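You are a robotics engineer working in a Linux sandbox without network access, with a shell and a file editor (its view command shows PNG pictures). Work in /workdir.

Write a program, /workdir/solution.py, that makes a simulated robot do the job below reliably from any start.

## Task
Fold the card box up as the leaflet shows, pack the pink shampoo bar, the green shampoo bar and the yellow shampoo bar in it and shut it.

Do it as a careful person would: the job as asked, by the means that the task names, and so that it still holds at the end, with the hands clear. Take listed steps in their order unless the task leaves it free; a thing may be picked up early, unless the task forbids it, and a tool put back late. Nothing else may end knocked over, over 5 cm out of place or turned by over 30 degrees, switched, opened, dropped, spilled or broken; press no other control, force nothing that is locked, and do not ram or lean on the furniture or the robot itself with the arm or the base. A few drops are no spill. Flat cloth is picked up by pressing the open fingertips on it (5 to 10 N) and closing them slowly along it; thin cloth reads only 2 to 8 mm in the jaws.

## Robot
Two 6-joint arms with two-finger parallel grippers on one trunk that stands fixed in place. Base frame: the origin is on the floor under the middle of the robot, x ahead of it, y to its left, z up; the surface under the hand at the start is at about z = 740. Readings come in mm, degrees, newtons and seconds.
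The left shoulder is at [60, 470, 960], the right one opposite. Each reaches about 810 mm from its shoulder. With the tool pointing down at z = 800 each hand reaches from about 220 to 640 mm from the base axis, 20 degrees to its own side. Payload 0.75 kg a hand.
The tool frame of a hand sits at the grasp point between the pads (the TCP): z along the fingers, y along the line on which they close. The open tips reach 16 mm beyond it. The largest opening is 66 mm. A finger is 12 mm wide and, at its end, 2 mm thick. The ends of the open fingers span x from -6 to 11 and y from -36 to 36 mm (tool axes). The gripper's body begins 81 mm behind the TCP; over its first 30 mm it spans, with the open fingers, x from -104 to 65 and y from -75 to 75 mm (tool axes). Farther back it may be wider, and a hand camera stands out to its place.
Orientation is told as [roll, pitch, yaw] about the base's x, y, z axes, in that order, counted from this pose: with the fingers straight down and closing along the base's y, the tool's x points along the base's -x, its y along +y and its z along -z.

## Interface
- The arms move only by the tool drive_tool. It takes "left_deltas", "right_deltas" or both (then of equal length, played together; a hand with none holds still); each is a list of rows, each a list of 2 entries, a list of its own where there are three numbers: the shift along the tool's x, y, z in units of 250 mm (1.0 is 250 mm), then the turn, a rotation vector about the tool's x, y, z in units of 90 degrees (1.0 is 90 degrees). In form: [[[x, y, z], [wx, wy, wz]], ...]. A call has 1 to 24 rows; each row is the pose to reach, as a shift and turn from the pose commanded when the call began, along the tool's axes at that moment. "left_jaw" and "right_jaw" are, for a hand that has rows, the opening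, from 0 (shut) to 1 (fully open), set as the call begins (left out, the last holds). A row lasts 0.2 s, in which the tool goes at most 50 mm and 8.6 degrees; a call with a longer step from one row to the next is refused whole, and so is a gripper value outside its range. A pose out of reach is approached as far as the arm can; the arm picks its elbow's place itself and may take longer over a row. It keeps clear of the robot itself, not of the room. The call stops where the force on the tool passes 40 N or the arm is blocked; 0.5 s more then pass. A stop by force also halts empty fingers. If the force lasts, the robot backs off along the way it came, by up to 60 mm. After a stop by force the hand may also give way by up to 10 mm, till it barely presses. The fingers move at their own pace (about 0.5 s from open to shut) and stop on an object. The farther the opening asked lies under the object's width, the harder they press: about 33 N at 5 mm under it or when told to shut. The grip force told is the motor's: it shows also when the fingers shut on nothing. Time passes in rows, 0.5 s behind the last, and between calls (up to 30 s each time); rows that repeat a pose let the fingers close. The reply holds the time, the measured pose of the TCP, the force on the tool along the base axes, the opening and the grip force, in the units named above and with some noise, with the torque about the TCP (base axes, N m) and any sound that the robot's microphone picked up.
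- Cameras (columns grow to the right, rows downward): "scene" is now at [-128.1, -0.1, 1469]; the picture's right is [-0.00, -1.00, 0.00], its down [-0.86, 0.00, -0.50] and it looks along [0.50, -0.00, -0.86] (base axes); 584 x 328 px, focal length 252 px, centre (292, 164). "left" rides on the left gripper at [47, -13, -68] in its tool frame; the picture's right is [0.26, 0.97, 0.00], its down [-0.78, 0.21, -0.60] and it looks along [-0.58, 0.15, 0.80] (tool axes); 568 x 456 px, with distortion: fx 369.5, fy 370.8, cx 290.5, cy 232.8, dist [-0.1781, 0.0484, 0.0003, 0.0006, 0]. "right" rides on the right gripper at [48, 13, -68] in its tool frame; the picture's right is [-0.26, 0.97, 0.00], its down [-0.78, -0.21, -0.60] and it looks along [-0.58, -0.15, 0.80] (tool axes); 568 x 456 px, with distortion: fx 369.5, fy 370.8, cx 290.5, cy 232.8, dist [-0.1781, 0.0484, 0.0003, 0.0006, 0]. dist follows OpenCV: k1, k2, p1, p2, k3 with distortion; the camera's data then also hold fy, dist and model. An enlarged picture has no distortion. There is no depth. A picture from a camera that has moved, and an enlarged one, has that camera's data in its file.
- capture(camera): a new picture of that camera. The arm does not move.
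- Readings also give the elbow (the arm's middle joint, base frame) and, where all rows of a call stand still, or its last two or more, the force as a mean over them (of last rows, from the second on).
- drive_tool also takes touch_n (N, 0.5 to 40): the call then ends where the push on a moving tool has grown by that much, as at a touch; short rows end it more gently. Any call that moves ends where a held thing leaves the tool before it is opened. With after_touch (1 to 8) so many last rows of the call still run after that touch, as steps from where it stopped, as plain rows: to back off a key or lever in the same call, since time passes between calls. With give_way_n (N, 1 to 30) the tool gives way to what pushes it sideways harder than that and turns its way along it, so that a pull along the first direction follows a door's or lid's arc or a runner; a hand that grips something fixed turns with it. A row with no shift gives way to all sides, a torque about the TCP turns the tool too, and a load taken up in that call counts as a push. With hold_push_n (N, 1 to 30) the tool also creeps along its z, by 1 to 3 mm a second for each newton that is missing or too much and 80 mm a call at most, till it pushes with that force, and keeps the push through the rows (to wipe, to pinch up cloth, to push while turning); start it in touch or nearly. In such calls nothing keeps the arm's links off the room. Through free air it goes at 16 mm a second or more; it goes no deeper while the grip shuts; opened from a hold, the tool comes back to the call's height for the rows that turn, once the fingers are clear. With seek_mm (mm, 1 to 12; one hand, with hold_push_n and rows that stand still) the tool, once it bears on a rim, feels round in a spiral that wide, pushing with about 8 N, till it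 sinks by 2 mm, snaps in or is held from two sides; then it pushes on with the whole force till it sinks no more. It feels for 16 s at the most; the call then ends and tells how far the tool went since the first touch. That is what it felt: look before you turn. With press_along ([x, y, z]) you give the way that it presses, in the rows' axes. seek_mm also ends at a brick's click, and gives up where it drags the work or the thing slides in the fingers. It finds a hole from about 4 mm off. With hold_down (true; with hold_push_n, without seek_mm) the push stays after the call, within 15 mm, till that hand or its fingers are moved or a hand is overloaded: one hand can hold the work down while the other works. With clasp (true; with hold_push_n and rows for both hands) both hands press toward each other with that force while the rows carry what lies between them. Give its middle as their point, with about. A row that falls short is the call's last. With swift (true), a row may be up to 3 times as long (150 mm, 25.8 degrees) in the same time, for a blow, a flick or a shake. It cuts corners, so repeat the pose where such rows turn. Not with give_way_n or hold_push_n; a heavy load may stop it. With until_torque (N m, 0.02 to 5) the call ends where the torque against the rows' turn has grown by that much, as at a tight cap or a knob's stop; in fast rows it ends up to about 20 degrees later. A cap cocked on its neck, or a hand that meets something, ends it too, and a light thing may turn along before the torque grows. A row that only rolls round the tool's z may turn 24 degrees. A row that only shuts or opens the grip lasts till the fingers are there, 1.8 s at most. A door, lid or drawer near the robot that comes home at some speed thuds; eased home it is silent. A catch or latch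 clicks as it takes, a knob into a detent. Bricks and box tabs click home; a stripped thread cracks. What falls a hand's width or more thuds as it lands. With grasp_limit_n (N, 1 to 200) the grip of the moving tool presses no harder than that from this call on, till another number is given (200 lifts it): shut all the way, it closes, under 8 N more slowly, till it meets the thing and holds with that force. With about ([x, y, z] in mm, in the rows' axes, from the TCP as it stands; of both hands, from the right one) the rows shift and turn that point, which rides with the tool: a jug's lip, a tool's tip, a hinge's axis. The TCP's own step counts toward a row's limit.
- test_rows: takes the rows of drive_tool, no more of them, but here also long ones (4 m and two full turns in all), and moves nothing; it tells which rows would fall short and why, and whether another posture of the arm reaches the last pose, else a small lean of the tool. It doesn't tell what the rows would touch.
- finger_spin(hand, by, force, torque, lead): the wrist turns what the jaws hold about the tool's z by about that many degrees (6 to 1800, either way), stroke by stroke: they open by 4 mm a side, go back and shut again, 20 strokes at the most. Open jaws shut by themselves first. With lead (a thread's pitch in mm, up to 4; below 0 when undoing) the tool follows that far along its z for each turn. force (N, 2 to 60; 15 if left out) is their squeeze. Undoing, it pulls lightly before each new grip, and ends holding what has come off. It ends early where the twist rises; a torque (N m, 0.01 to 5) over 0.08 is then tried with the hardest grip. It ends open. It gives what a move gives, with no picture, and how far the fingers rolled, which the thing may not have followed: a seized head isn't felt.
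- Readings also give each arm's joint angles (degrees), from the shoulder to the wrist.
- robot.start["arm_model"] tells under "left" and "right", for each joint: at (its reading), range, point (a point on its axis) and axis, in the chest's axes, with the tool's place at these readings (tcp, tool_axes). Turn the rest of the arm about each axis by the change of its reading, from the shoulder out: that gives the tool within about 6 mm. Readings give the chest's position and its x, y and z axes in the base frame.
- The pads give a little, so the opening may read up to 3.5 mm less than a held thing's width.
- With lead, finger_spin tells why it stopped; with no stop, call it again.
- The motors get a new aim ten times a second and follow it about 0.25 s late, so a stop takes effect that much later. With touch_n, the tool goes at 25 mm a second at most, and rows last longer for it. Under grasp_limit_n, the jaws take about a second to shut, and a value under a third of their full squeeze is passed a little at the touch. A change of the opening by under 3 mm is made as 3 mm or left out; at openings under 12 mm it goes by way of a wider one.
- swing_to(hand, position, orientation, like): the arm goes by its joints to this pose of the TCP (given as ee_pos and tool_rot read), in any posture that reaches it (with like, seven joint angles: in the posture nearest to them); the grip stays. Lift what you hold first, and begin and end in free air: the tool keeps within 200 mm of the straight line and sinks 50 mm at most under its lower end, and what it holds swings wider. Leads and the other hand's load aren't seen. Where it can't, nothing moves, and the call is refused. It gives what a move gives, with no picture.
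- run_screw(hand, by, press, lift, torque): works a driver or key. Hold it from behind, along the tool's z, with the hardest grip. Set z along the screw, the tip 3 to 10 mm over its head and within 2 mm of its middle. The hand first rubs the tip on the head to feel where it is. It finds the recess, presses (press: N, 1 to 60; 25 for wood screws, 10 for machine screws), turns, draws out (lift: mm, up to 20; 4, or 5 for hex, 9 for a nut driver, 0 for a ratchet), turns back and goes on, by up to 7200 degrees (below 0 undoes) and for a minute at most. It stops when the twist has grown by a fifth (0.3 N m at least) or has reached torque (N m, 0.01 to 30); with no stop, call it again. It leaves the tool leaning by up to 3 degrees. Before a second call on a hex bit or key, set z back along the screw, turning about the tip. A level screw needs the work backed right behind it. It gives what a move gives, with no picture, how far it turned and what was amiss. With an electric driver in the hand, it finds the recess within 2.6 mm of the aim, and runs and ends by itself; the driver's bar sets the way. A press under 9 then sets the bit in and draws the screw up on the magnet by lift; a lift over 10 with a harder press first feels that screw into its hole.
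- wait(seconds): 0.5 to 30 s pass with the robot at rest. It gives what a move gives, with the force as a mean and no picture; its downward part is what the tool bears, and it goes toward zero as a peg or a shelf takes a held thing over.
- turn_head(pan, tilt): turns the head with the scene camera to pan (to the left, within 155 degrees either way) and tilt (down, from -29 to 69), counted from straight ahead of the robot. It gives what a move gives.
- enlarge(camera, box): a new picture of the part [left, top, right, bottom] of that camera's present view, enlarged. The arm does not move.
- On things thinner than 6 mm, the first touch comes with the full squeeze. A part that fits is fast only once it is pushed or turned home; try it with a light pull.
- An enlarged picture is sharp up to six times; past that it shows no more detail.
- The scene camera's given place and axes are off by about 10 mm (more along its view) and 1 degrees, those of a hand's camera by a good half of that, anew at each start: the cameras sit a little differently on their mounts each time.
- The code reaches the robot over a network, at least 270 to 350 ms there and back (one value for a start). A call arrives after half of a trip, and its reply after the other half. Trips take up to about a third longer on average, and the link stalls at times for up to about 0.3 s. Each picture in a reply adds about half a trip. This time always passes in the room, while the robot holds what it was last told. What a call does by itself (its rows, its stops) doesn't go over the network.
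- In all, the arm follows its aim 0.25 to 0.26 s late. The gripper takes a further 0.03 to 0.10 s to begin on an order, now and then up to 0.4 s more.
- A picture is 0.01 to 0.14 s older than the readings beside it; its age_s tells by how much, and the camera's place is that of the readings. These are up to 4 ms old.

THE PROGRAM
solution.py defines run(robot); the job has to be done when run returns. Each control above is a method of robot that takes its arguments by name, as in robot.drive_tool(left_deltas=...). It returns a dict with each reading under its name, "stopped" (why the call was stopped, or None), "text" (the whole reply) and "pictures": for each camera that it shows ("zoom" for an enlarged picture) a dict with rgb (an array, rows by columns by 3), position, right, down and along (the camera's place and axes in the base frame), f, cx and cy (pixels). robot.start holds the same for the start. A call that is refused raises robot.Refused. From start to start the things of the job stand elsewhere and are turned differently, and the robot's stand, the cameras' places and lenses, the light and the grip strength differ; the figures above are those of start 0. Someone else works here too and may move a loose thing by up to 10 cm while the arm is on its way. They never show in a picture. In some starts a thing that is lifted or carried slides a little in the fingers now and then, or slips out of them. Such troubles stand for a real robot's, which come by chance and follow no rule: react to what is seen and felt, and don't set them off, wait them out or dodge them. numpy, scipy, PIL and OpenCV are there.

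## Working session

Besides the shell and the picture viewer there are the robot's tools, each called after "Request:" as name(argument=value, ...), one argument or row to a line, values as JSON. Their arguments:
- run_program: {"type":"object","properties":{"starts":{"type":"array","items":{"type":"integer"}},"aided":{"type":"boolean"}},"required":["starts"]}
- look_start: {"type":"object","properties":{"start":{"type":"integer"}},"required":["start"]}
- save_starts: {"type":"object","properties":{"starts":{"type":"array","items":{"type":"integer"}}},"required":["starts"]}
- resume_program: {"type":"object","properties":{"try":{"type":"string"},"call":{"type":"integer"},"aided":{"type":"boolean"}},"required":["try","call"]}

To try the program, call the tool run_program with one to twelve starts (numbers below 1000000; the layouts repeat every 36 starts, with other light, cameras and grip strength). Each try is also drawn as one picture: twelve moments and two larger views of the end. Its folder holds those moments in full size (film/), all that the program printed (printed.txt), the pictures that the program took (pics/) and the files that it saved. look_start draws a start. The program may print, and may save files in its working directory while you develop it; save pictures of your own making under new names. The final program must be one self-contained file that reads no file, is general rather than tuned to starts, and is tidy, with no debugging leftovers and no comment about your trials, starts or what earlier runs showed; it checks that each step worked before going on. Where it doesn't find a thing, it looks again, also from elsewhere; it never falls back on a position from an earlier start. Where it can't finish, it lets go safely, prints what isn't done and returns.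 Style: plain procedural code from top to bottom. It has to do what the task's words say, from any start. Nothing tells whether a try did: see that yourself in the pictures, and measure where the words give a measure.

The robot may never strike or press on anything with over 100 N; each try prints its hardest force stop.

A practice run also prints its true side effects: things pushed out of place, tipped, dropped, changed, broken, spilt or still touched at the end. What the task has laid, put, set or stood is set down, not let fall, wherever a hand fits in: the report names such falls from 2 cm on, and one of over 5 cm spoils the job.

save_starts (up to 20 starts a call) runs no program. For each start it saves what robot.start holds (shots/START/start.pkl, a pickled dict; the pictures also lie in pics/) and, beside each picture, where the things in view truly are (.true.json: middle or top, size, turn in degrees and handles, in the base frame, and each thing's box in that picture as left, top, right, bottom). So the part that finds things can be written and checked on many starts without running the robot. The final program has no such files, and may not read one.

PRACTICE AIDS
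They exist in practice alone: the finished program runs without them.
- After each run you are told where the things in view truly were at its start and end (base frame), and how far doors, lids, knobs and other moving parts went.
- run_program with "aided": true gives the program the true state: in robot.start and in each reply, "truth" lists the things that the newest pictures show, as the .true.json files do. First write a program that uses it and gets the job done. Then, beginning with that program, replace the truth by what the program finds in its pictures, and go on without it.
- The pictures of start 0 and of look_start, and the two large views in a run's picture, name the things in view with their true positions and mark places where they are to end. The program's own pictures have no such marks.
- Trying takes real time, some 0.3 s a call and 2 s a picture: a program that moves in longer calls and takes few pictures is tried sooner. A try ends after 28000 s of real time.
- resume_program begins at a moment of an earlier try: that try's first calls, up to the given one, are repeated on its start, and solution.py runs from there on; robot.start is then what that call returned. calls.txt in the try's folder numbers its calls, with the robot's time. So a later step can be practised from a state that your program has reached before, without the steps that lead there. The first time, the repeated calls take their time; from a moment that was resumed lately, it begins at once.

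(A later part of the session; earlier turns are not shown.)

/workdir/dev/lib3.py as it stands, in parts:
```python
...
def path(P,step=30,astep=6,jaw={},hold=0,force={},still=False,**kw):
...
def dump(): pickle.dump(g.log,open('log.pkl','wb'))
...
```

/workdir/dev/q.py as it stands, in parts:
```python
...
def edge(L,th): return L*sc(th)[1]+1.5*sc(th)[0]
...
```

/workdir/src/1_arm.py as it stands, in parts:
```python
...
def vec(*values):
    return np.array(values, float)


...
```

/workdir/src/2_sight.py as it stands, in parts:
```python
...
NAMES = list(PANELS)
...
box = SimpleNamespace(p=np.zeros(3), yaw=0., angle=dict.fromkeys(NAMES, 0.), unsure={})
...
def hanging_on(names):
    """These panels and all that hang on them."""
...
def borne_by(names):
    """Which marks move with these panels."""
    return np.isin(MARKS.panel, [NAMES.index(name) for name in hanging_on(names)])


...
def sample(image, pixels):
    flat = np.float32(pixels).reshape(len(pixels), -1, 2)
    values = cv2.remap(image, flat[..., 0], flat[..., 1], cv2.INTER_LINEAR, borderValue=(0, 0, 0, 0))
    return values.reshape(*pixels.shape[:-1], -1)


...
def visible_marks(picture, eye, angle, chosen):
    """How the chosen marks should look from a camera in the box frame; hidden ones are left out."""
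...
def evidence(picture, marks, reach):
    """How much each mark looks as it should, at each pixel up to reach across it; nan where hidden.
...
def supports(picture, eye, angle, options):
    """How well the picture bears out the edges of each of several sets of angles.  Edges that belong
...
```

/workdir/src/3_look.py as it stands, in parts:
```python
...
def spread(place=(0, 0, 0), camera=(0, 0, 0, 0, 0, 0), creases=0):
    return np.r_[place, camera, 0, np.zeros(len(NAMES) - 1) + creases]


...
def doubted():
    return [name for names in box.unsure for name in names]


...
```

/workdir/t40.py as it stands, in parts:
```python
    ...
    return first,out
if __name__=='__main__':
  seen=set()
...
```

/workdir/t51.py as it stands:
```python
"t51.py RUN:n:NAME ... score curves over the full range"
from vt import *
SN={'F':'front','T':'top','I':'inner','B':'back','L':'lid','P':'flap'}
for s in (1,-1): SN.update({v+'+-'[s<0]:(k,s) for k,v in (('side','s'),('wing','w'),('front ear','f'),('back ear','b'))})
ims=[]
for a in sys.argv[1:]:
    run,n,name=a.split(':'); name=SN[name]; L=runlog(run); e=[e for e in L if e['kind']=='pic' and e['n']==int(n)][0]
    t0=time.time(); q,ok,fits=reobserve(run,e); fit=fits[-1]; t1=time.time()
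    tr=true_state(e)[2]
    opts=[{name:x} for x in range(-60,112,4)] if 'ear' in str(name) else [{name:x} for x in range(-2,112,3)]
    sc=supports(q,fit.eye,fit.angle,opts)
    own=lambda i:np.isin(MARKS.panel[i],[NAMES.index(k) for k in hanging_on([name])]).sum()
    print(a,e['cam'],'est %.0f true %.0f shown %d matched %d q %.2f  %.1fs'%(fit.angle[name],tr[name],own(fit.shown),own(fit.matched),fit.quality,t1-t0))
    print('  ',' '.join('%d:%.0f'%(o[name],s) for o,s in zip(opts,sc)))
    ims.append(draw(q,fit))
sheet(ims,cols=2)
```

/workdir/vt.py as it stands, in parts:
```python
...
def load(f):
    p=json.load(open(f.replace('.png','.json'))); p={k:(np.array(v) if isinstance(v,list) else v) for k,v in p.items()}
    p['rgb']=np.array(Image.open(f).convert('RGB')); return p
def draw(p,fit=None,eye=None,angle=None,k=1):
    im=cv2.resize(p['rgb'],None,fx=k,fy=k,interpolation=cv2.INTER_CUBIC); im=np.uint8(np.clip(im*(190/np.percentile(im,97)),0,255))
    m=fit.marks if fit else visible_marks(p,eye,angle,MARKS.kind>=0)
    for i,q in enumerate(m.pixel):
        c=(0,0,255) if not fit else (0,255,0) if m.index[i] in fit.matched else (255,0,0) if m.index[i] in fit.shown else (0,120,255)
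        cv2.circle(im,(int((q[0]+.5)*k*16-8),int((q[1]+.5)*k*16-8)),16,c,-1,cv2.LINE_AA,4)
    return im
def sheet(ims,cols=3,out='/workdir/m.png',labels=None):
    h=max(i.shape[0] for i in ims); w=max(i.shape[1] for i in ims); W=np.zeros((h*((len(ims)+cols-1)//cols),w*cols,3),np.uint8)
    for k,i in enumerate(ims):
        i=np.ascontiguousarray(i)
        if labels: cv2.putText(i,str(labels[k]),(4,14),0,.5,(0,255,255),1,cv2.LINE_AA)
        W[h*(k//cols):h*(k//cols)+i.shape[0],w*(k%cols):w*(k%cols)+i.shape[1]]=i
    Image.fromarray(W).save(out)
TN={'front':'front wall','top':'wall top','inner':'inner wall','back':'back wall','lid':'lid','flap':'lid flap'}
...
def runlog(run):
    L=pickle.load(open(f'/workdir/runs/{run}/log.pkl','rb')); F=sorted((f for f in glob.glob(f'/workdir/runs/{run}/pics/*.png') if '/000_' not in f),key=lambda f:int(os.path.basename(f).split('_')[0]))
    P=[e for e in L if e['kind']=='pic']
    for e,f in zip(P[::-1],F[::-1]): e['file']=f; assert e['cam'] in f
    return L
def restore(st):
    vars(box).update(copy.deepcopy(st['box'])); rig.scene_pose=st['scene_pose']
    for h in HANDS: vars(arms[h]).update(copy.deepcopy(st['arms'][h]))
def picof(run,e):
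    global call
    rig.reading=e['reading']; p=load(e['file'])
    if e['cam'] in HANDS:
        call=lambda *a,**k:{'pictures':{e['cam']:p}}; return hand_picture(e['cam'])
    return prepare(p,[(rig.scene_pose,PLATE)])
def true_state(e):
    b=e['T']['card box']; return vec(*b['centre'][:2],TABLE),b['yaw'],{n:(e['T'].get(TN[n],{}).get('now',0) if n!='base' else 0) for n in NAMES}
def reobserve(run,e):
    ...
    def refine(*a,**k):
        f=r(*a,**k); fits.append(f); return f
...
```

View /workdir/m.png

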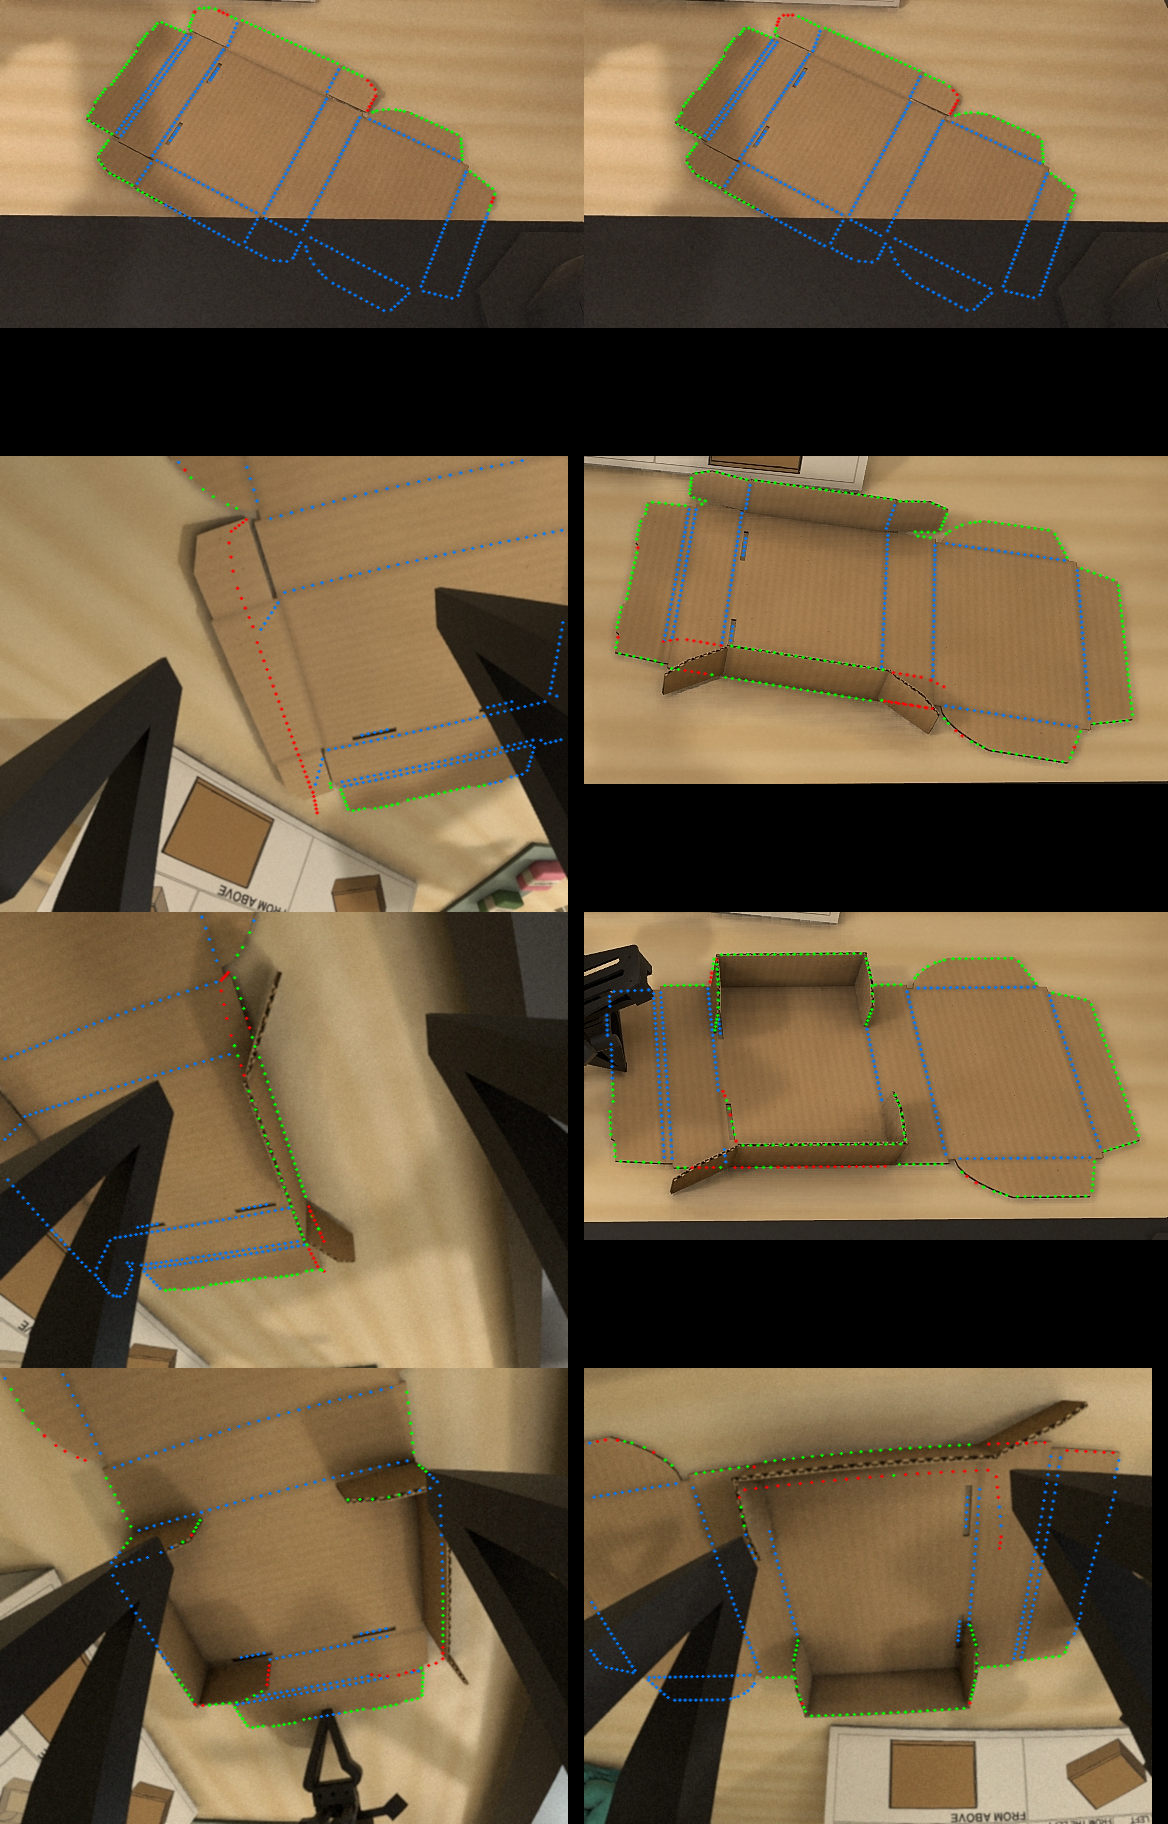

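```bash
cd /workdir && export OMP_NUM_THREADS=1 OPENBLAS_NUM_THREADS=1; cat > t52.py <<'E'
"cache full-range score curves of all doubted single creases"
from vt import *
import multiprocessing as mp
def full(name): return np.arange(-60,111,2.) if 'ear' in str(name) else np.arange(-2,111,2.)
def work(run):
    out=[]
    try: L=runlog(run)
    except Exception as x: return out
    P=[e for e in L if e['kind']=='pic' and 'observe' in e and 'file' in e]
    for i,e in enumerate(P):
        un=e['state']['box']['unsure']
        if not isinstance(un,dict) or not any(len(k)==1 for k in un): continue
        restore(e['state']); q=picof(run,e); camera,places,ps,cs=e['observe']
        bent=hanging_on(doubted()+[n for n in NAMES if abs(box.angle[n])>5]); loose=np.array([n in bent for n in NAMES[1:]])
        fits=[refine(q,camera,*pl,box.angle,spread(ps,cs,1.5*loose),doubted()) for pl in places]
        fit=max(filter(None,fits),key=lambda f:f.quality,default=None)
        if not fit or fit.quality<.45: continue
        def truth(name):
            for f in P[i:i+4]:
                if TN[name] in f['fresh'] and f['n']-e['n']<8: return f['T'][TN[name]]['now']
            return e['T'].get(TN[name],{}).get('now',np.nan) if TN[name] in e['fresh'] else np.nan
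        angle=dict(fit.angle)
        for names,g in sorted(un.items(),key=lambda it:NAMES.index(it[0][0])):
            if len(names)>1: continue
            name=names[0]; A=full(name); sc=supports(q,fit.eye,angle,[{name:a} for a in A]); t=truth(name)
            out.append(dict(run=run,n=e['n'],cam=e['cam'],name=name,A=A,sc=sc,true=t,before=box.angle[name],lo=g.options[0][name],hi=g.options[-1][name],first=np.isscalar(g.scores),box=(*box.p[:2],box.yaw)))
            angle[name]=t if t==t else A[sc.argmax()]
    return out
if __name__=='__main__':
    runs=[os.path.basename(d) for p in sys.argv[1:] for d in sorted(glob.glob(f'runs/{p}_*')) if os.path.exists(d+'/log.pkl')]
    with mp.Pool(2) as p: R=sum(p.map(work,runs,1),[])
    pickle.dump(R,open('curves.pkl','wb')); print(len(R))
E
time python3 t52.py 087 089 093 102 110 122
```

```text
Still running in the background as job /tmp/bash_jobs.1000/948081e25b07 (pid 18363).
```

```bash
cd /workdir && cat /tmp/bash_jobs.1000/948081e25b07/std*; cat > t53.py <<'E'
import pickle,numpy as np,collections
R=pickle.load(open('curves.pkl','rb'))
# sequences
S=[];cur={}
for r in R:
    k=(r['run'],str(r['name']))
    if r['first'] or k not in cur: cur[k]=[r]; S.append(cur[k])
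    else: cur[k].append(r)
def kind(n): return n if isinstance(n,str) else n[0]+('+' if n[1]>0 else '-')
def truth(s): 
    t=[r['true'] for r in s if r['true']==r['true']]; return t[0] if t else np.nan
if __name__=='__main__':
    # true before -> true after
    last={}; T=collections.defaultdict(list)
    for s in S:
        k=(s[0]['run'],str(s[0]['name'])); t=truth(s); b=last.get(k,0); last[k]=t
        if t==t and b==b: T[kind(s[0]['name']).rstrip('+-')].append((b,t))
    for k,v in T.items():
        v=np.array(v); print(k,len(v))
        for lo,hi in ((-99,-15),(-15,6),(6,14),(14,22),(22,30),(30,38),(38,46),(46,60),(60,75),(75,120)):
            m=(v[:,0]>=lo)&(v[:,0]<hi)
            if m.any(): print('   %d..%d n%d after'%(lo,hi,m.sum()),np.percentile(v[m,1],[0,5,25,50,75,95,100]).round(),'gain',np.percentile(v[m,1]-v[m,0],[0,100]).round())
E
python3 t53.py
```

```text
real	9m46.575s
user	18m55.788s
sys	0m6.538s
3595
side 600
   -15..6 n167 after [ 0.  0.  5. 17. 18. 20. 22.] gain [ 0. 19.]
   6..14 n60 after [ 8.  9.  9.  9. 13. 37. 39.] gain [-0. 27.]
   14..22 n110 after [10. 37. 40. 42. 43. 45. 53.] gain [-10.  31.]
   22..30 n2 after [60. 60. 61. 61. 61. 61. 61.] gain [31. 31.]
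   30..38 n19 after [55. 55. 62. 65. 82. 85. 86.] gain [22. 49.]
   38..46 n99 after [56. 60. 64. 85. 85. 86. 87.] gain [17. 47.]
   46..60 n13 after [84. 85. 87. 87. 87. 88. 88.] gain [25. 37.]
   60..75 n40 after [78. 85. 86. 87. 88. 89. 89.] gain [ 8. 27.]
   75..120 n90 after [84. 86. 88. 88. 89. 91. 93.] gain [ 0. 12.]
back ear 401
   -99..-15 n37 after [-24.  67.  90.  91.  91.  91.  91.] gain [ -3. 123.]
   -15..6 n363 after [-33. -17. -11.  -4.   0.  91.  91.] gain [-32. 106.]
   75..120 n1 after [91. 91. 91. 91. 91. 91. 91.] gain [0. 0.]
front ear 242
   -99..-15 n35 after [-26. -25. -25.  88.  88.  89.  89.] gain [ -3. 114.]
   -15..6 n207 after [-24. -16. -11.   0.   0.  89.  90.] gain [-17. 104.]
top 238
   -15..6 n66 after [ 5.  6.  7.  8.  8.  9. 10.] gain [1. 9.]
   6..14 n137 after [ 8. 10. 12. 13. 17. 68. 69.] gain [ 1. 57.]
   14..22 n35 after [65. 66. 66. 67. 68. 68. 69.] gain [49. 54.]
wing 475
   -15..6 n201 after [ 0.  0.  2. 11. 23. 26. 36.] gain [-0. 30.]
   6..14 n43 after [10. 30. 37. 38. 40. 43. 53.] gain [ 4. 40.]
   14..22 n16 after [35. 39. 43. 50. 55. 56. 57.] gain [18. 41.]
   22..30 n66 after [48. 50. 52. 55. 57. 61. 64.] gain [25. 38.]
   30..38 n17 after [56. 56. 64. 65. 68. 92. 95.] gain [21. 57.]
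   38..46 n31 after [64. 67. 94. 95. 95. 96. 96.] gain [24. 57.]
   46..60 n72 after [71. 75. 93. 94. 95. 96. 98.] gain [19. 46.]
   60..75 n26 after [92. 93. 95. 95. 96. 97. 97.] gain [22. 36.]
   75..120 n3 after [ 96.  96.  96.  97.  99. 100. 100.] gain [21. 23.]
flap 248
   -15..6 n117 after [ 0.  0.  1.  8. 23. 25. 28.] gain [-2. 25.]
   6..14 n13 after [15. 23. 30. 30. 32. 34. 35.] gain [ 9. 23.]
   14..22 n8 after [33. 33. 34. 35. 37. 39. 39.] gain [17. 23.]
   22..30 n45 after [38. 39. 41. 42. 46. 49. 50.] gain [15. 26.]
   30..38 n16 after [48. 48. 53. 57. 60. 62. 64.] gain [18. 28.]
   38..46 n34 after [62. 62. 66. 68. 69. 72. 74.] gain [16. 31.]
   46..60 n5 after [60. 60. 61. 61. 61. 62. 62.] gain [ 1. 14.]
   60..75 n10 after [60. 60. 61. 62. 63. 64. 65.] gain [-6.  2.]
```

```bash
cd /workdir && cat > t54.py <<'E'
from t53 import *
def likely(s,mode):
    r=s[0]; lo,hi,b=r['lo'],r['hi'],r['before']; k=kind(r['name'])
    if mode and k.rstrip('+-') in('side','wing','flap') and hi-b>60 and b<35: hi=b+42
    return lo,hi
def decide(s,H,mode,margin=2):
    lo,hi=likely(s,mode); A=s[0]['A']; sc=-H*((A<lo-1)|(A>hi+1))
    for i,r in enumerate(s):
        sc=sc+r['sc']; a=A[sc.argmax()]; m=sc.max()-max(0,sc[abs(A-a)>14].max())
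    return a,m,i
if __name__=='__main__':
  for H,mode in((999,0),(999,1),(12,1),(8,1),(5,1),(3,1),(0,1)):
    c=collections.Counter(); big=[]
    for s in S:
        t=truth(s)
        if t!=t: continue
        a,m,i=decide(s,H,mode); k=kind(s[0]['name'])
        if abs(a-t)>12: c[k]+=1
        if abs(a-t)>25: big.append('%s:%d:%s %d/%d m%.0f'%(s[0]['run'].replace('_start','_'),s[0]['n'],k,a,t,m))
    print(H,mode,dict(c),len(big)); print('     ',big[:14])
E
python3 t54.py | cut -c1-700
```

```text
999 0 {'wing+': 66, 'flap': 70, 'side-': 49, 'side+': 12, 'front ear+': 17, 'back ear+': 2} 71
      ['089_32:560:flap -2/25 m3', '089_33:580:flap -2/23 m11', '110_223:695:flap 86/59 m13', '110_227:695:flap 4/30 m4', '122_232:562:flap -2/23 m24', '122_233:560:flap -2/23 m8', '122_237:103:side- 62/19 m3', '122_237:125:side- 70/10 m32', '122_237:153:side- 72/9 m32', '122_237:182:side- 72/9 m34', '122_237:209:side- 74/9 m29', '122_237:236:side- 72/9 m32', '122_237:264:side- 72/9 m32', '122_237:293:side- 72/9 m33']
999 1 {'wing+': 66, 'flap': 70, 'side-': 48, 'side+': 12, 'front ear+': 17, 'back ear+': 2} 69
      ['089_32:560:flap -2/25 m3', '089_33:580:flap -2/23 m11', '110_227:695:flap 4/30 m4', '122_232:562:flap -2/23 m24', '122_233:560:flap -2/23 m8', '122_237:125:side- 70/10 m32', '122_237:153:side- 72/9 m32', '122_237:182:side- 72/9 m34', '122_237:209:side- 74/9 m29', '122_237:236:side- 72/9 m32', '122_237:264:side- 72/9 m32', '122_237:293:side- 72/9 m33', '122_237:322:side- 72/9 m31', '122_237:350:side- 72/9 m31']
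12 1 {'wing+': 66, 'flap': 71, 'side-': 48, 'side+': 12, 'back ear+': 1, 'front ear+': 6} 59
      ['089_32:560:flap -2/25 m3', '089_33:580:flap -2/23 m11', '110_223:695:flap 86/59 m1', '110_227:695:flap 4/30 m4', '122_232:562:flap -2/23 m24', '122_233:560:flap -2/23 m8', '122_237:125:side- 70/10 m4', '122_237:153:side- 72/9 m6', '122_237:182:side- 72/9 m6', '122_237:209:side- 74/9 m10', '122_237:236:side- 72/9 m12', '122_237:264:side- 72/9 m13', '122_237:293:side- 72/9 m11', '122_237:322:side- 72/9 m10']
8 1 {'wing+': 66, 'flap': 71, 'side-': 44, 'side+': 12, 'back ear+': 1} 49
      ['089_32:560:flap -2/25 m3', '089_33:580:flap -2/23 m11', '110_223:695:flap 86/59 m5', '110_227:695:flap 4/30 m4', '122_232:562:flap -2/23 m24', '122_233:560:flap -2/23 m8', '122_237:125:side- 70/10 m0', '122_237:153:side- 72/9 m2', '122_237:182:side- 72/9 m2', '122_237:209:side- 74/9 m6', '122_237:236:side- 72/9 m8', '122_237:264:side- 72/9 m9', '122_237:293:side- 72/9 m7', '122_237:322:side- 72/9 m6']
5 1 {'wing+': 66, 'flap': 71, 'side-': 38, 'side+': 12, 'back ear+': 1} 43
      ['087_14:135:side- -2/86 m0', '089_32:560:flap -2/25 m3', '089_33:580:flap -2/23 m11', '110_223:695:flap 86/59 m8', '110_227:695:flap 4/30 m4', '122_232:562:flap -2/23 m24', '122_233:560:flap -2/23 m8', '122_237:209:side- 74/9 m3', '122_237:236:side- 72/9 m5', '122_237:264:side- 72/9 m6', '122_237:293:side- 72/9 m4', '122_237:322:side- 72/9 m3', '122_237:350:side- 72/9 m4', '122_237:378:side- 74/9 m6']
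3 1 {'wing+': 66, 'flap': 71, 'side-': 34, 'side+': 12} 39
      ['087_14:135:side- -2/86 m2', '089_32:560:flap -2/25 m3', '089_33:580:flap -2/23 m11', '110_223:695:flap 86/59 m10', '110_227:695:flap 4/30 m4', '122_232:562:flap -2/23 m24', '122_233:560:flap -2/23 m8', '122_237:209:side- 74/9 m1', '122_237:236:side- 72/9 m3', '122_237:264:side- 72/9 m4', '122_237:293:side- 72/9 m2', '122_237:322:side- 72/9 m1', '122_237:350:side- 72/9 m2', '122_237:378:side- 74/9 m4']
0 1 {'wing+': 66, 'flap': 71, 'side-': 18, 'side+': 12, 'back ear-': 1} 23
      ['087_14:135:side- -2/86 m5', '089_32:560:flap -2/25 m3', '089_33:580:flap -2/23 m11', '093_157:137:side- -2/88 m2', '102_196:122:side- -2/86 m1', '110_223:695:flap 86/59 m13', '110_227:695:flap 4/30 m4', '122_232:562:flap -2/23 m24', '122_233:560:flap -2/23 m8', '122_237:103:side- 62/19 m3', '122_237:264:side- 72/9 m1', '122_237:378:side- 74/9 m1', '122_237:555:side- 72/9 m0', '122_237:582:side- 76/8 m0']
```

```bash
cd /workdir && export OMP_NUM_THREADS=1 OPENBLAS_NUM_THREADS=1; grep -E "^ *(49[0-9]|50[0-9]|51[0-9]|55[0-9]|56[0-9]|57[0-9]|58[0-9]) " runs/122_start232/dbg.txt | cut -c1-120; python3 t51.py 122_start232:562:P 122_start232:564:P 122_start232:497:w+ 122_start232:499:w+ 2>&1 | cut -c1-330
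```

```text
501 1177s OBS head ok -4 2 -0.4 at 406,-86,180 w+ 9/23
515 1212s OBS head ok -4 2 -0.4 at 407,-85,180 w+ 49/50
562 1311s OBS head ok -5 2 0.3 at 377,-107,180 P 5/24?
564 1314s OBS right ok -3 1 0.6 at 377,-107,180 P 5/24?
566 1317s OBS right ok -5 0 0.2 at 377,-107,180 P 5/24?
583 1351s OBS head ok -4 3 0.3 at 377,-106,180 P 32/42?
585 1354s OBS right ok -3 2 0.6 at 377,-106,180 P 32/42?
587 1357s OBS right ok -5 1 0.4 at 377,-106,180 P 32/42
122_start232:562:P zoom est 5 true 24 shown 37 matched 7 q 0.76  0.4s
   -2:-3 1:0 4:1 7:2 10:-0 13:-4 16:-7 19:-7 22:-5 25:-5 28:-5 31:-7 34:-8 37:-9 40:-10 43:-8 46:-5 49:-6 52:-7 55:-11 58:-13 61:-12 64:-11 67:-11 70:-13 73:-14 76:-14 79:-12 82:-12 85:-13 88:-14 91:-13 94:-12 97:-12 100:-14 103:-13 106:-14 109:-14
122_start232:564:P right est -3 true 24 shown 37 matched 5 q 0.56  0.3s
   -2:-3 1:-4 4:-4 7:-6 10:-8 13:-7 16:-7 19:-6 22:-6 25:-7 28:-7 31:-7 34:-8 37:-8 40:-9 43:-9 46:-9 49:-9 52:-10 55:-13 58:-13 61:-12 64:-10 67:-11 70:-12 73:-12 76:-12 79:-13 82:-13 85:-13 88:-10 91:-10 94:-11 97:4 100:-5 103:-5 106:-4 109:-2
Traceback (most recent call last):
  File "/workdir/t51.py", line 7, in <module>
    run,n,name=a.split(':'); name=SN[name]; L=runlog(run); e=[e for e in L if e['kind']=='pic' and e['n']==int(n)][0]
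                                                             ~~~~~~~~~~~~~~~~~~~~~~~~~~~~~~~~~~~~~~~~~~~~~~~~~~~~~^^^
IndexError: list index out of range
```

```bash
cd /workdir && export OMP_NUM_THREADS=1 OPENBLAS_NUM_THREADS=1; cat > t55.py <<'E'
"t55.py RUN:n:NAME ... crop round a panel, raw and with true marks"
from vt import *
SN={'F':'front','T':'top','I':'inner','B':'back','L':'lid','P':'flap'}
for s in (1,-1): SN.update({v+'+-'[s<0]:(k,s) for k,v in (('side','s'),('wing','w'),('front ear','f'),('back ear','b'))})
ims=[]
for a in sys.argv[1:]:
    run,n,name=a.split(':'); name=SN[name]; L=runlog(run); e=[e for e in L if e['kind']=='pic' and e['n']==int(n)][0]
    q,ok,fits=reobserve(run,e); fit=fits[-1]; tr=true_state(e)[2]
    m=visible_marks(q,fit.eye,{**fit.angle,name:tr[name]},borne_by([name])); c=m.pixel.mean(0).astype(int); r=100
    ev=evidence(q,m,1).max(1)
    print(a,'true',tr[name],'est',round(fit.angle[name]),'edge',m.edge.sum(),'open',m.open.sum(),'band',np.round(np.median(m.band[m.edge]),1),'ev',np.round(np.nanmedian(ev[m.edge]),2))
    x0,y0=np.clip(c-r,0,vec(*q['rgb'].shape[1::-1])-2*r).astype(int)
    raw=np.uint8(np.clip(q['rgb']*(190/np.percentile(q['rgb'],97)),0,255))
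    br=q['layers'][...,1]; br=np.uint8(np.clip((br-np.median(br))*500+128,0,255))
    ims+=[cv2.resize(raw[y0:y0+2*r,x0:x0+2*r],None,fx=2,fy=2,interpolation=cv2.INTER_CUBIC),draw(q,None,fit.eye,{**fit.angle,name:tr[name]},2)[2*y0:2*y0+4*r,2*x0:2*x0+4*r],cv2.resize(np.dstack([br]*3)[y0:y0+2*r,x0:x0+2*r],None,fx=2,fy=2)]
sheet(ims,cols=3)
E
python3 t55.py 122_start232:562:P 122_start232:564:P 122_start232:501:w+
```

```text
122_start232:562:P true 23.6 est 5 edge 37 open 37 band 0.0 ev 0.13
122_start232:564:P true 23.6 est -3 edge 37 open 37 band 0.5 ev 0.13
122_start232:501:w+ true 22.8 est 9 edge 23 open 23 band 3.4 ev 0.58
```

View /workdir/m.png

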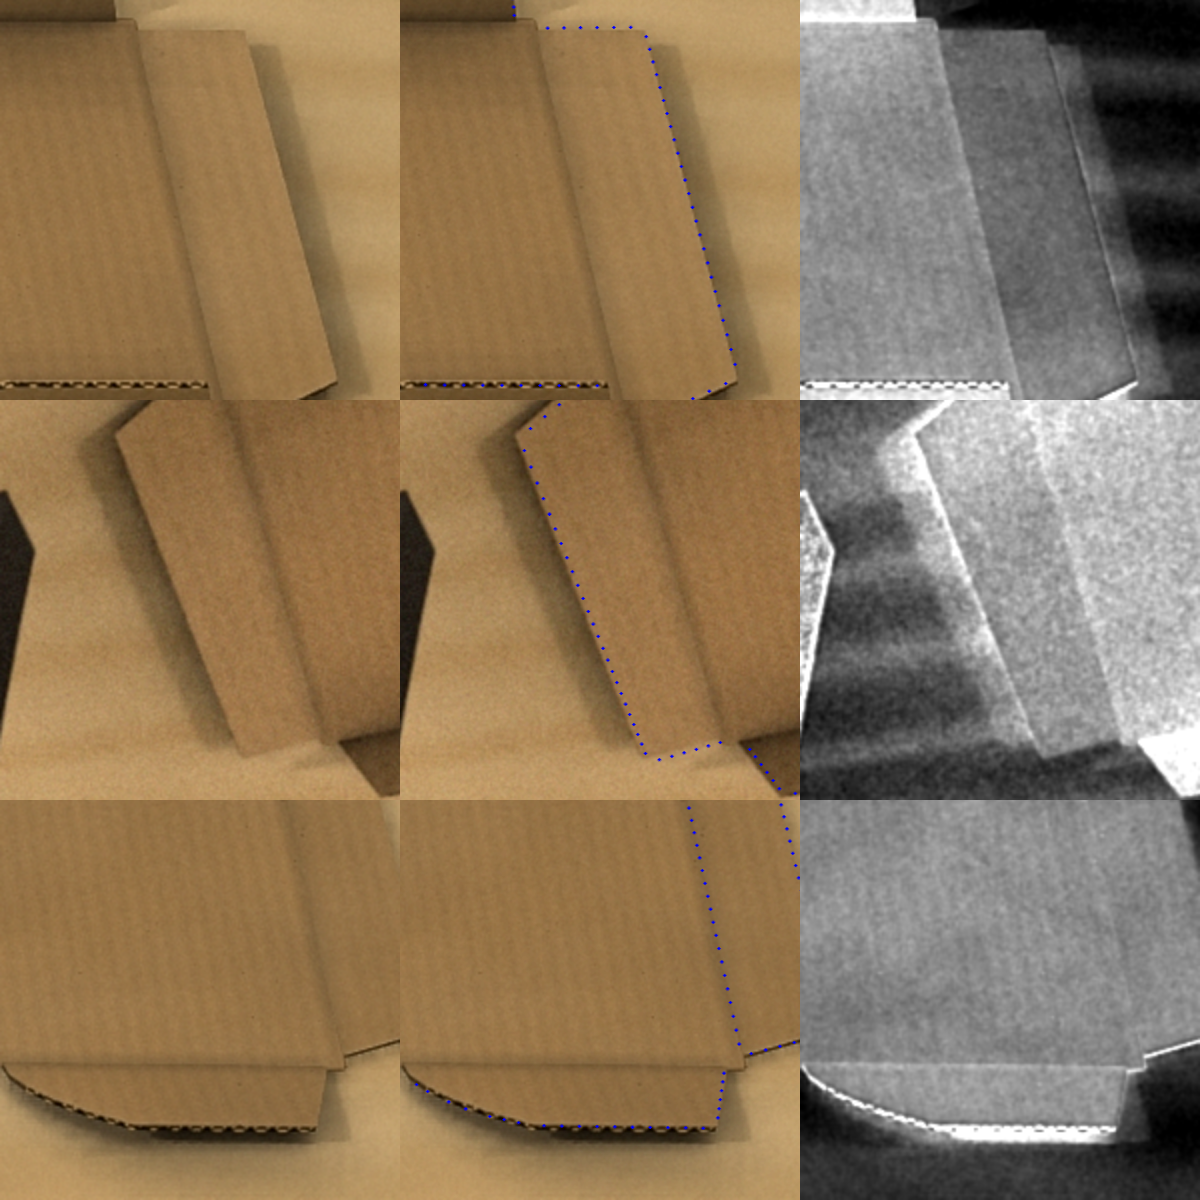

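```bash
cd /workdir && export OMP_NUM_THREADS=1 OPENBLAS_NUM_THREADS=1; cat > t56.py <<'E'
"cache edge profiles over the sweep for doubted sides, wings, flap"
from vt import *
import multiprocessing as mp
def work(run):
    out=[]
    try: L=runlog(run)
    except Exception as x: return out
    P=[e for e in L if e['kind']=='pic' and 'observe' in e and 'file' in e]
    for i,e in enumerate(P):
        un=e['state']['box']['unsure']
        if not isinstance(un,dict): continue
        names=[k[0] for k in un if len(k)==1 and 'ear' not in str(k[0])]
        if run=='122_start237':
            if e['n']>300 or e['n']<80: continue
            names=[('side',-1)]
        if not names: continue
        name=names[0]
        t=next((f['T'][TN[name]]['now'] for f in P[i:i+4] if TN[name] in f['fresh'] and f['n']-e['n']<8),None)
        if t is None or t>70: continue
        restore(e['state']); q=picof(run,e); camera,places,ps,cs=e['observe']
        skip=doubted()+[name]
        bent=hanging_on(skip+[n for n in NAMES if abs(box.angle[n])>5]); loose=np.array([n in bent for n in NAMES[1:]])
        fits=[refine(q,camera,*pl,box.angle,spread(ps,cs,1.5*loose),skip) for pl in places[:1]]
        fit=max(filter(None,fits),key=lambda f:f.quality,default=None)
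        if not fit or fit.quality<.45: continue
        angle=dict(fit.angle)
        for ear in hanging_on([name])-{name}:
            if 'ear' in str(ear): angle[ear]=0
        out.append(dict(run=run,n=e['n'],cam=e['cam'],name=name,true=t,eye=fit.eye,angle=angle,first=np.isscalar(un[(name,)].scores) if (name,) in un else e['cam']=='zoom',
            pic={k:v for k,v in q.items() if k not in('layers','hue')},clear=np.uint8(q['layers'][...,2])))
    return out
if __name__=='__main__':
    runs=[os.path.basename(d) for p in sys.argv[1:] for d in sorted(glob.glob(f'runs/{p}_*')) if os.path.exists(d+'/log.pkl')]
    with mp.Pool(2) as p: R=sum(p.map(work,runs,1),[])
    pickle.dump(R,open('/tmp/edges.pkl','wb')); print(len(R))
E
free -g | head -2; df -h /tmp | tail -1; time python3 t56.py 093 102 110 122; ls -la /tmp/edges.pkl
```

```text
               total        used        free      shared  buff/cache   available
Mem:               3           0           2           0           0           3
/dev/vda        252G  7.5G   74G  10% /
1314
-rw-r--r-- 1 agent agent 1170006384 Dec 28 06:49 /tmp/edges.pkl
real	1m14.403s
user	2m15.480s
sys	0m5.444s
```

```bash
cd /workdir && export OMP_NUM_THREADS=1 OPENBLAS_NUM_THREADS=1; cat > t57.py <<'E'
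"profiles for all options -> /tmp/prof.pkl"
from vt import *
R=pickle.load(open('/tmp/edges.pkl','rb')); out=[]
A=np.arange(-2,99,2.)
while R:
    r=R.pop(); pic=r.pop('pic'); clear=r.pop('clear')
    c=np.log(cv2.GaussianBlur(np.float32(pic['rgb']),(0,0),.7)+4)
    im=np.dstack([c.mean(2),c[...,0]-c[...,1],c[...,1]-c[...,2],np.float32(clear)])
    chosen=borne_by([r['name']]); rest=visible_marks(pic,r['eye'],r['angle'],~chosen)
    taken=np.zeros(pic['rgb'].shape[:2],np.uint8)
    st=rest.pixel[rest.edge,None]+rest.step[rest.edge,None]*vec(-3,3)[:,None]; cv2.polylines(taken,list(np.int32(st.round())),False,1,4)
    rows=[]
    for k,a in enumerate(A):
        m=visible_marks(pic,r['eye'],{**r['angle'],r['name']:a},chosen)
        if not len(m.index): continue
        own=m.edge&(taken[tuple(np.int32(m.pixel.round()).T[::-1])]==0)
        if not own.any(): continue
        m=SimpleNamespace(**{n:v[own] for n,v in vars(m).items()})
        ac=m.band[:,None]*vec(-.5,-.5,-.2,.2,.5,.5)+vec(-4,-1.5,0,0,1.5,4)
        ac=np.arange(-1,2)[None,:,None]+ac[:,None,:]
        px=m.pixel[:,None,None,None]+ac[...,None,None]*m.normal[:,None,None,None]+np.linspace(-5,5,9)[:,None]*m.step[:,None,None,None]
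        s=sample(im,px); mean=s.mean(3); rip=np.abs(np.diff(s[...,0],2,axis=3)).mean(3)
        ok=mean[:,:,1:5,3].min((1,2))>.99
        rows.append((np.full(ok.sum(),k),np.c_[m.band,m.open,m.fluted][ok],np.concatenate([mean[...,:3],rip[...,None]],-1)[ok]))
    if rows:
        r['k']=np.concatenate([x[0] for x in rows]).astype(np.int16); r['m']=np.concatenate([x[1] for x in rows]).astype(np.float32)
        p=np.concatenate([x[2] for x in rows]); p[...,:3]-=p[:,:,1:2,:3]; r['p']=p.astype(np.float16); out.append(r)
pickle.dump(out[::-1],open('/tmp/prof.pkl','wb')); print(len(out),sum(len(r['k']) for r in out))
E
time python3 t57.py; ls -la /tmp/prof.pkl
```

```text
1314 2629857
-rw-r--r-- 1 agent agent 416465886 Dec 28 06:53 /tmp/prof.pkl
real	3m37.227s
user	3m32.589s
sys	0m1.722s
```

```bash
cd /workdir && export OMP_NUM_THREADS=1 OPENBLAS_NUM_THREADS=1; cat > t58.py <<'E'
import pickle,numpy as np,collections,sys
np.set_printoptions(precision=3,suppress=True,linewidth=200)
R=pickle.load(open('/tmp/prof.pkl','rb')); A=np.arange(-2,99,2.)
def kind(n): return n if isinstance(n,str) else n[0]+('+' if n[1]>0 else '-')
def parts(r):
    p=r['p'].astype(np.float32); band,op,fl=(r['m'][:,i,None] for i in range(3))
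    return p[...,0],p[...,1],p[...,2],p[...,3],band,op,fl
def old(r):
    L,RG,GB,rip,band,op,fl=parts(r); br=RG+GB-.3*L
    dark=(np.minimum(L[...,1],L[...,4])-L[...,2:4].mean(-1))*np.clip(band-.5,0,1)/.2
    flutes=(rip[...,2:4].mean(-1)-np.maximum(rip[...,1],rip[...,4]))/.04; f=fl*np.clip(band-1.2,0,1)
    return (1-f)*dark+f*(np.minimum(flutes,3)+.3*dark.clip(0,1))+np.minimum((br[...,1]-br[...,4])/.12,2)*op
def curve(r,v,base=.4,top=1.5): return np.bincount(r['k'],np.clip(v.max(1),0,top)-base,len(A))
def judge(f,show=0,**k):
    S=[]
    for r in R:
        c=curve(r,f(r),**k)
        if r['first'] or not S or S[-1][0]['run']!=r['run']: S.append([r,c,c])
        else: S[-1][2]=S[-1][2]+c
    n=collections.Counter(); h=collections.Counter(); b=collections.Counter(); bad=[]
    for r,c,call in S:
        t=r['true']; pr=-8*((A>t+30)|(A<t-45)); k_=kind(r['name']); n[k_]+=1
        h[k_]+=abs(A[(c+pr).argmax()]-t)>9; e=abs(A[(call+pr).argmax()]-t); b[k_]+=e>9
        if e>9: bad.append('%s:%d:%s %d/%d'%(r['run'],r['n'],k_,A[(call+pr).argmax()],t))
    print(' '.join('%s %d/%d/%d'%(k_,h[k_],b[k_],n[k_]) for k_ in sorted(n)),'| total',sum(h.values()),sum(b.values()))
    if show: print(bad[:show])
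if __name__=='__main__':
    judge(old)
    for cam in('zoom','right'):
      for lo,hi in((-1,4),(6,14),(14,30),(30,60)):
        X=[]
        for r in R:
            if r['cam']==cam and lo<r['true']<=hi:
                m=(r['k']==np.abs(A-r['true']).argmin())&(r['m'][:,0]<1)&(r['m'][:,1]>0)
                if m.sum()>8: p=r['p'][m].astype(np.float32); X.append(np.median(p[:,1,0,:3]-p[:,1,5,:3],axis=0))
        if X: print(cam,lo,hi,len(X),'L',np.percentile(np.array(X)[:,0],[5,25,50,75,95]),'RG',np.percentile(np.array(X)[:,1],[5,25,50,75,95]),'GB',np.percentile(np.array(X)[:,2],[5,25,50,75,95]))
E
time python3 t58.py
```

```text
flap 40/51/144 side+ 33/29/114 side- 23/6/102 top 6/0/149 wing+ 51/50/107 wing- 8/1/99 | total 161 137
zoom -1 4 66 L [-0.279 -0.24  -0.186 -0.152 -0.079] RG [0.061 0.066 0.069 0.079 0.088] GB [0.06  0.066 0.077 0.082 0.098]
zoom 6 14 115 L [-0.238 -0.176 -0.102 -0.038  0.094] RG [0.055 0.068 0.071 0.075 0.08 ] GB [0.045 0.068 0.082 0.092 0.098]
zoom 14 30 89 L [-0.253 -0.187 -0.142  0.159  0.26 ] RG [0.047 0.055 0.061 0.067 0.079] GB [0.036 0.047 0.058 0.067 0.085]
zoom 30 60 101 L [-0.324 -0.252 -0.209 -0.128  0.221] RG [0.045 0.053 0.061 0.067 0.078] GB [0.02  0.045 0.054 0.065 0.086]
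right -1 4 5 L [0.097 0.101 0.118 0.297 0.302] RG [0.046 0.048 0.05  0.051 0.055] GB [0.032 0.035 0.042 0.043 0.046]
right 6 14 191 L [-0.155 -0.082 -0.014  0.082  0.301] RG [0.046 0.063 0.07  0.075 0.082] GB [0.046 0.077 0.088 0.095 0.105]
right 14 30 80 L [-0.322 -0.165 -0.015  0.312  0.448] RG [0.036 0.049 0.067 0.077 0.089] GB [0.005 0.026 0.075 0.1   0.118]
right 30 60 30 L [-0.448 -0.24  -0.185 -0.049  0.011] RG [0.038 0.05  0.058 0.07  0.096] GB [0.022 0.041 0.051 0.068 0.115]
real	0m1.493s
user	0m1.232s
sys	0m0.209s
```

```bash
cd /workdir && export OMP_NUM_THREADS=1 OPENBLAS_NUM_THREADS=1; cat > t59.py <<'E'
from t58 import *
def make(rg=1,gb=1,l=-.3,div=.12,sharp=0,shade=0,cap=2,fdark=.3,inn=1,out=4,neg=1):
    def f(r):
        L,RG,GB,rip,band,op,fl=parts(r); br=rg*RG+gb*GB+l*L
        dark=(np.minimum(L[...,1],L[...,4])-L[...,2:4].mean(-1))*np.clip(band-.5,0,1)/.2
        flutes=(rip[...,2:4].mean(-1)-np.maximum(rip[...,1],rip[...,4]))/.04; f=fl*np.clip(band-1.2,0,1)
        step=np.minimum((br[...,inn]-br[...,out])/div,cap)
        st=np.abs(L[...,1]-L[...,4])-np.abs(L[...,0]-L[...,1])-np.abs(L[...,4]-L[...,5])
        return (1-f)*dark+f*(np.minimum(flutes,3)+fdark*dark.clip(0,1))+(step+sharp*np.clip(st/.15,0,1)+shade*np.clip((L[...,1]-L[...,4])/.15,0,1))*op
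    return f
if __name__=='__main__':
  for kw in eval(sys.argv[1]):
    jk={k:kw.pop(k) for k in('base','top','show') if k in kw}; print(kw,jk,end=' '); judge(make(**kw),**jk)
E
python3 t59.py "[dict(),dict(gb=0,l=0,div=.05),dict(gb=0,l=0,div=.04),dict(gb=0,l=.05,div=.04),dict(gb=.5,l=0,div=.07),dict(gb=1,l=0,div=.1),dict(gb=-.3,l=0,div=.03),dict(shade=1),dict(sharp=1),dict(gb=0,l=0,div=.05,shade=.5),dict(gb=0,l=0,div=.05,sharp=.5),dict(gb=0,l=0,div=.05,top=2.5),dict(gb=0,l=0,div=.05,top=2.5,base=.6),dict(top=2.5),dict(gb=0,l=0,div=.05,top=4,base=.6)]"
```

```text
{} {} flap 40/51/144 side+ 33/29/114 side- 23/6/102 top 6/0/149 wing+ 51/50/107 wing- 8/1/99 | total 161 137
{'gb': 0, 'l': 0, 'div': 0.05} {} flap 14/28/144 side+ 3/0/114 side- 18/1/102 top 4/0/149 wing+ 1/1/107 wing- 5/0/99 | total 45 30
{'gb': 0, 'l': 0, 'div': 0.04} {} flap 11/24/144 side+ 6/2/114 side- 18/1/102 top 4/0/149 wing+ 4/4/107 wing- 6/0/99 | total 49 31
{'gb': 0, 'l': 0.05, 'div': 0.04} {} flap 6/10/144 side+ 4/0/114 side- 18/1/102 top 4/0/149 wing+ 0/0/107 wing- 3/0/99 | total 35 11
{'gb': 0.5, 'l': 0, 'div': 0.07} {} flap 25/41/144 side+ 10/6/114 side- 16/1/102 top 4/0/149 wing+ 6/5/107 wing- 5/0/99 | total 66 53
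{'gb': 1, 'l': 0, 'div': 0.1} {} flap 29/47/144 side+ 9/7/114 side- 18/2/102 top 4/0/149 wing+ 7/6/107 wing- 5/0/99 | total 72 62
{'gb': -0.3, 'l': 0, 'div': 0.03} {} flap 6/9/144 side+ 3/0/114 side- 19/1/102 top 4/0/149 wing+ 0/0/107 wing- 2/0/99 | total 34 10
{'shade': 1} {} flap 17/39/144 side+ 28/24/114 side- 13/2/102 top 4/0/149 wing+ 37/36/107 wing- 9/0/99 | total 108 101
{'sharp': 1} {} flap 24/44/144 side+ 35/33/114 side- 14/3/102 top 5/1/149 wing+ 63/61/107 wing- 16/4/99 | total 157 146
{'gb': 0, 'l': 0, 'div': 0.05, 'shade': 0.5} {} flap 8/14/144 side+ 4/0/114 side- 17/1/102 top 4/0/149 wing+ 2/2/107 wing- 4/0/99 | total 39 17
{'gb': 0, 'l': 0, 'div': 0.05, 'sharp': 0.5} {} flap 3/13/144 side+ 4/0/114 side- 14/0/102 top 4/0/149 wing+ 6/5/107 wing- 4/0/99 | total 35 18
{'gb': 0, 'l': 0, 'div': 0.05} {'top': 2.5} flap 20/30/144 side+ 4/1/114 side- 18/1/102 top 4/0/149 wing+ 0/0/107 wing- 4/0/99 | total 50 32
{'gb': 0, 'l': 0, 'div': 0.05} {'base': 0.6, 'top': 2.5} flap 20/30/144 side+ 4/1/114 side- 18/1/102 top 3/0/149 wing+ 0/0/107 wing- 4/0/99 | total 49 32
{} {'top': 2.5} flap 52/55/144 side+ 31/28/114 side- 15/7/102 top 4/1/149 wing+ 16/16/107 wing- 10/1/99 | total 128 108
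{'gb': 0, 'l': 0, 'div': 0.05} {'base': 0.6, 'top': 4} flap 21/31/144 side+ 3/0/114 side- 18/1/102 top 3/0/149 wing+ 0/0/107 wing- 4/0/99 | total 49 32
```

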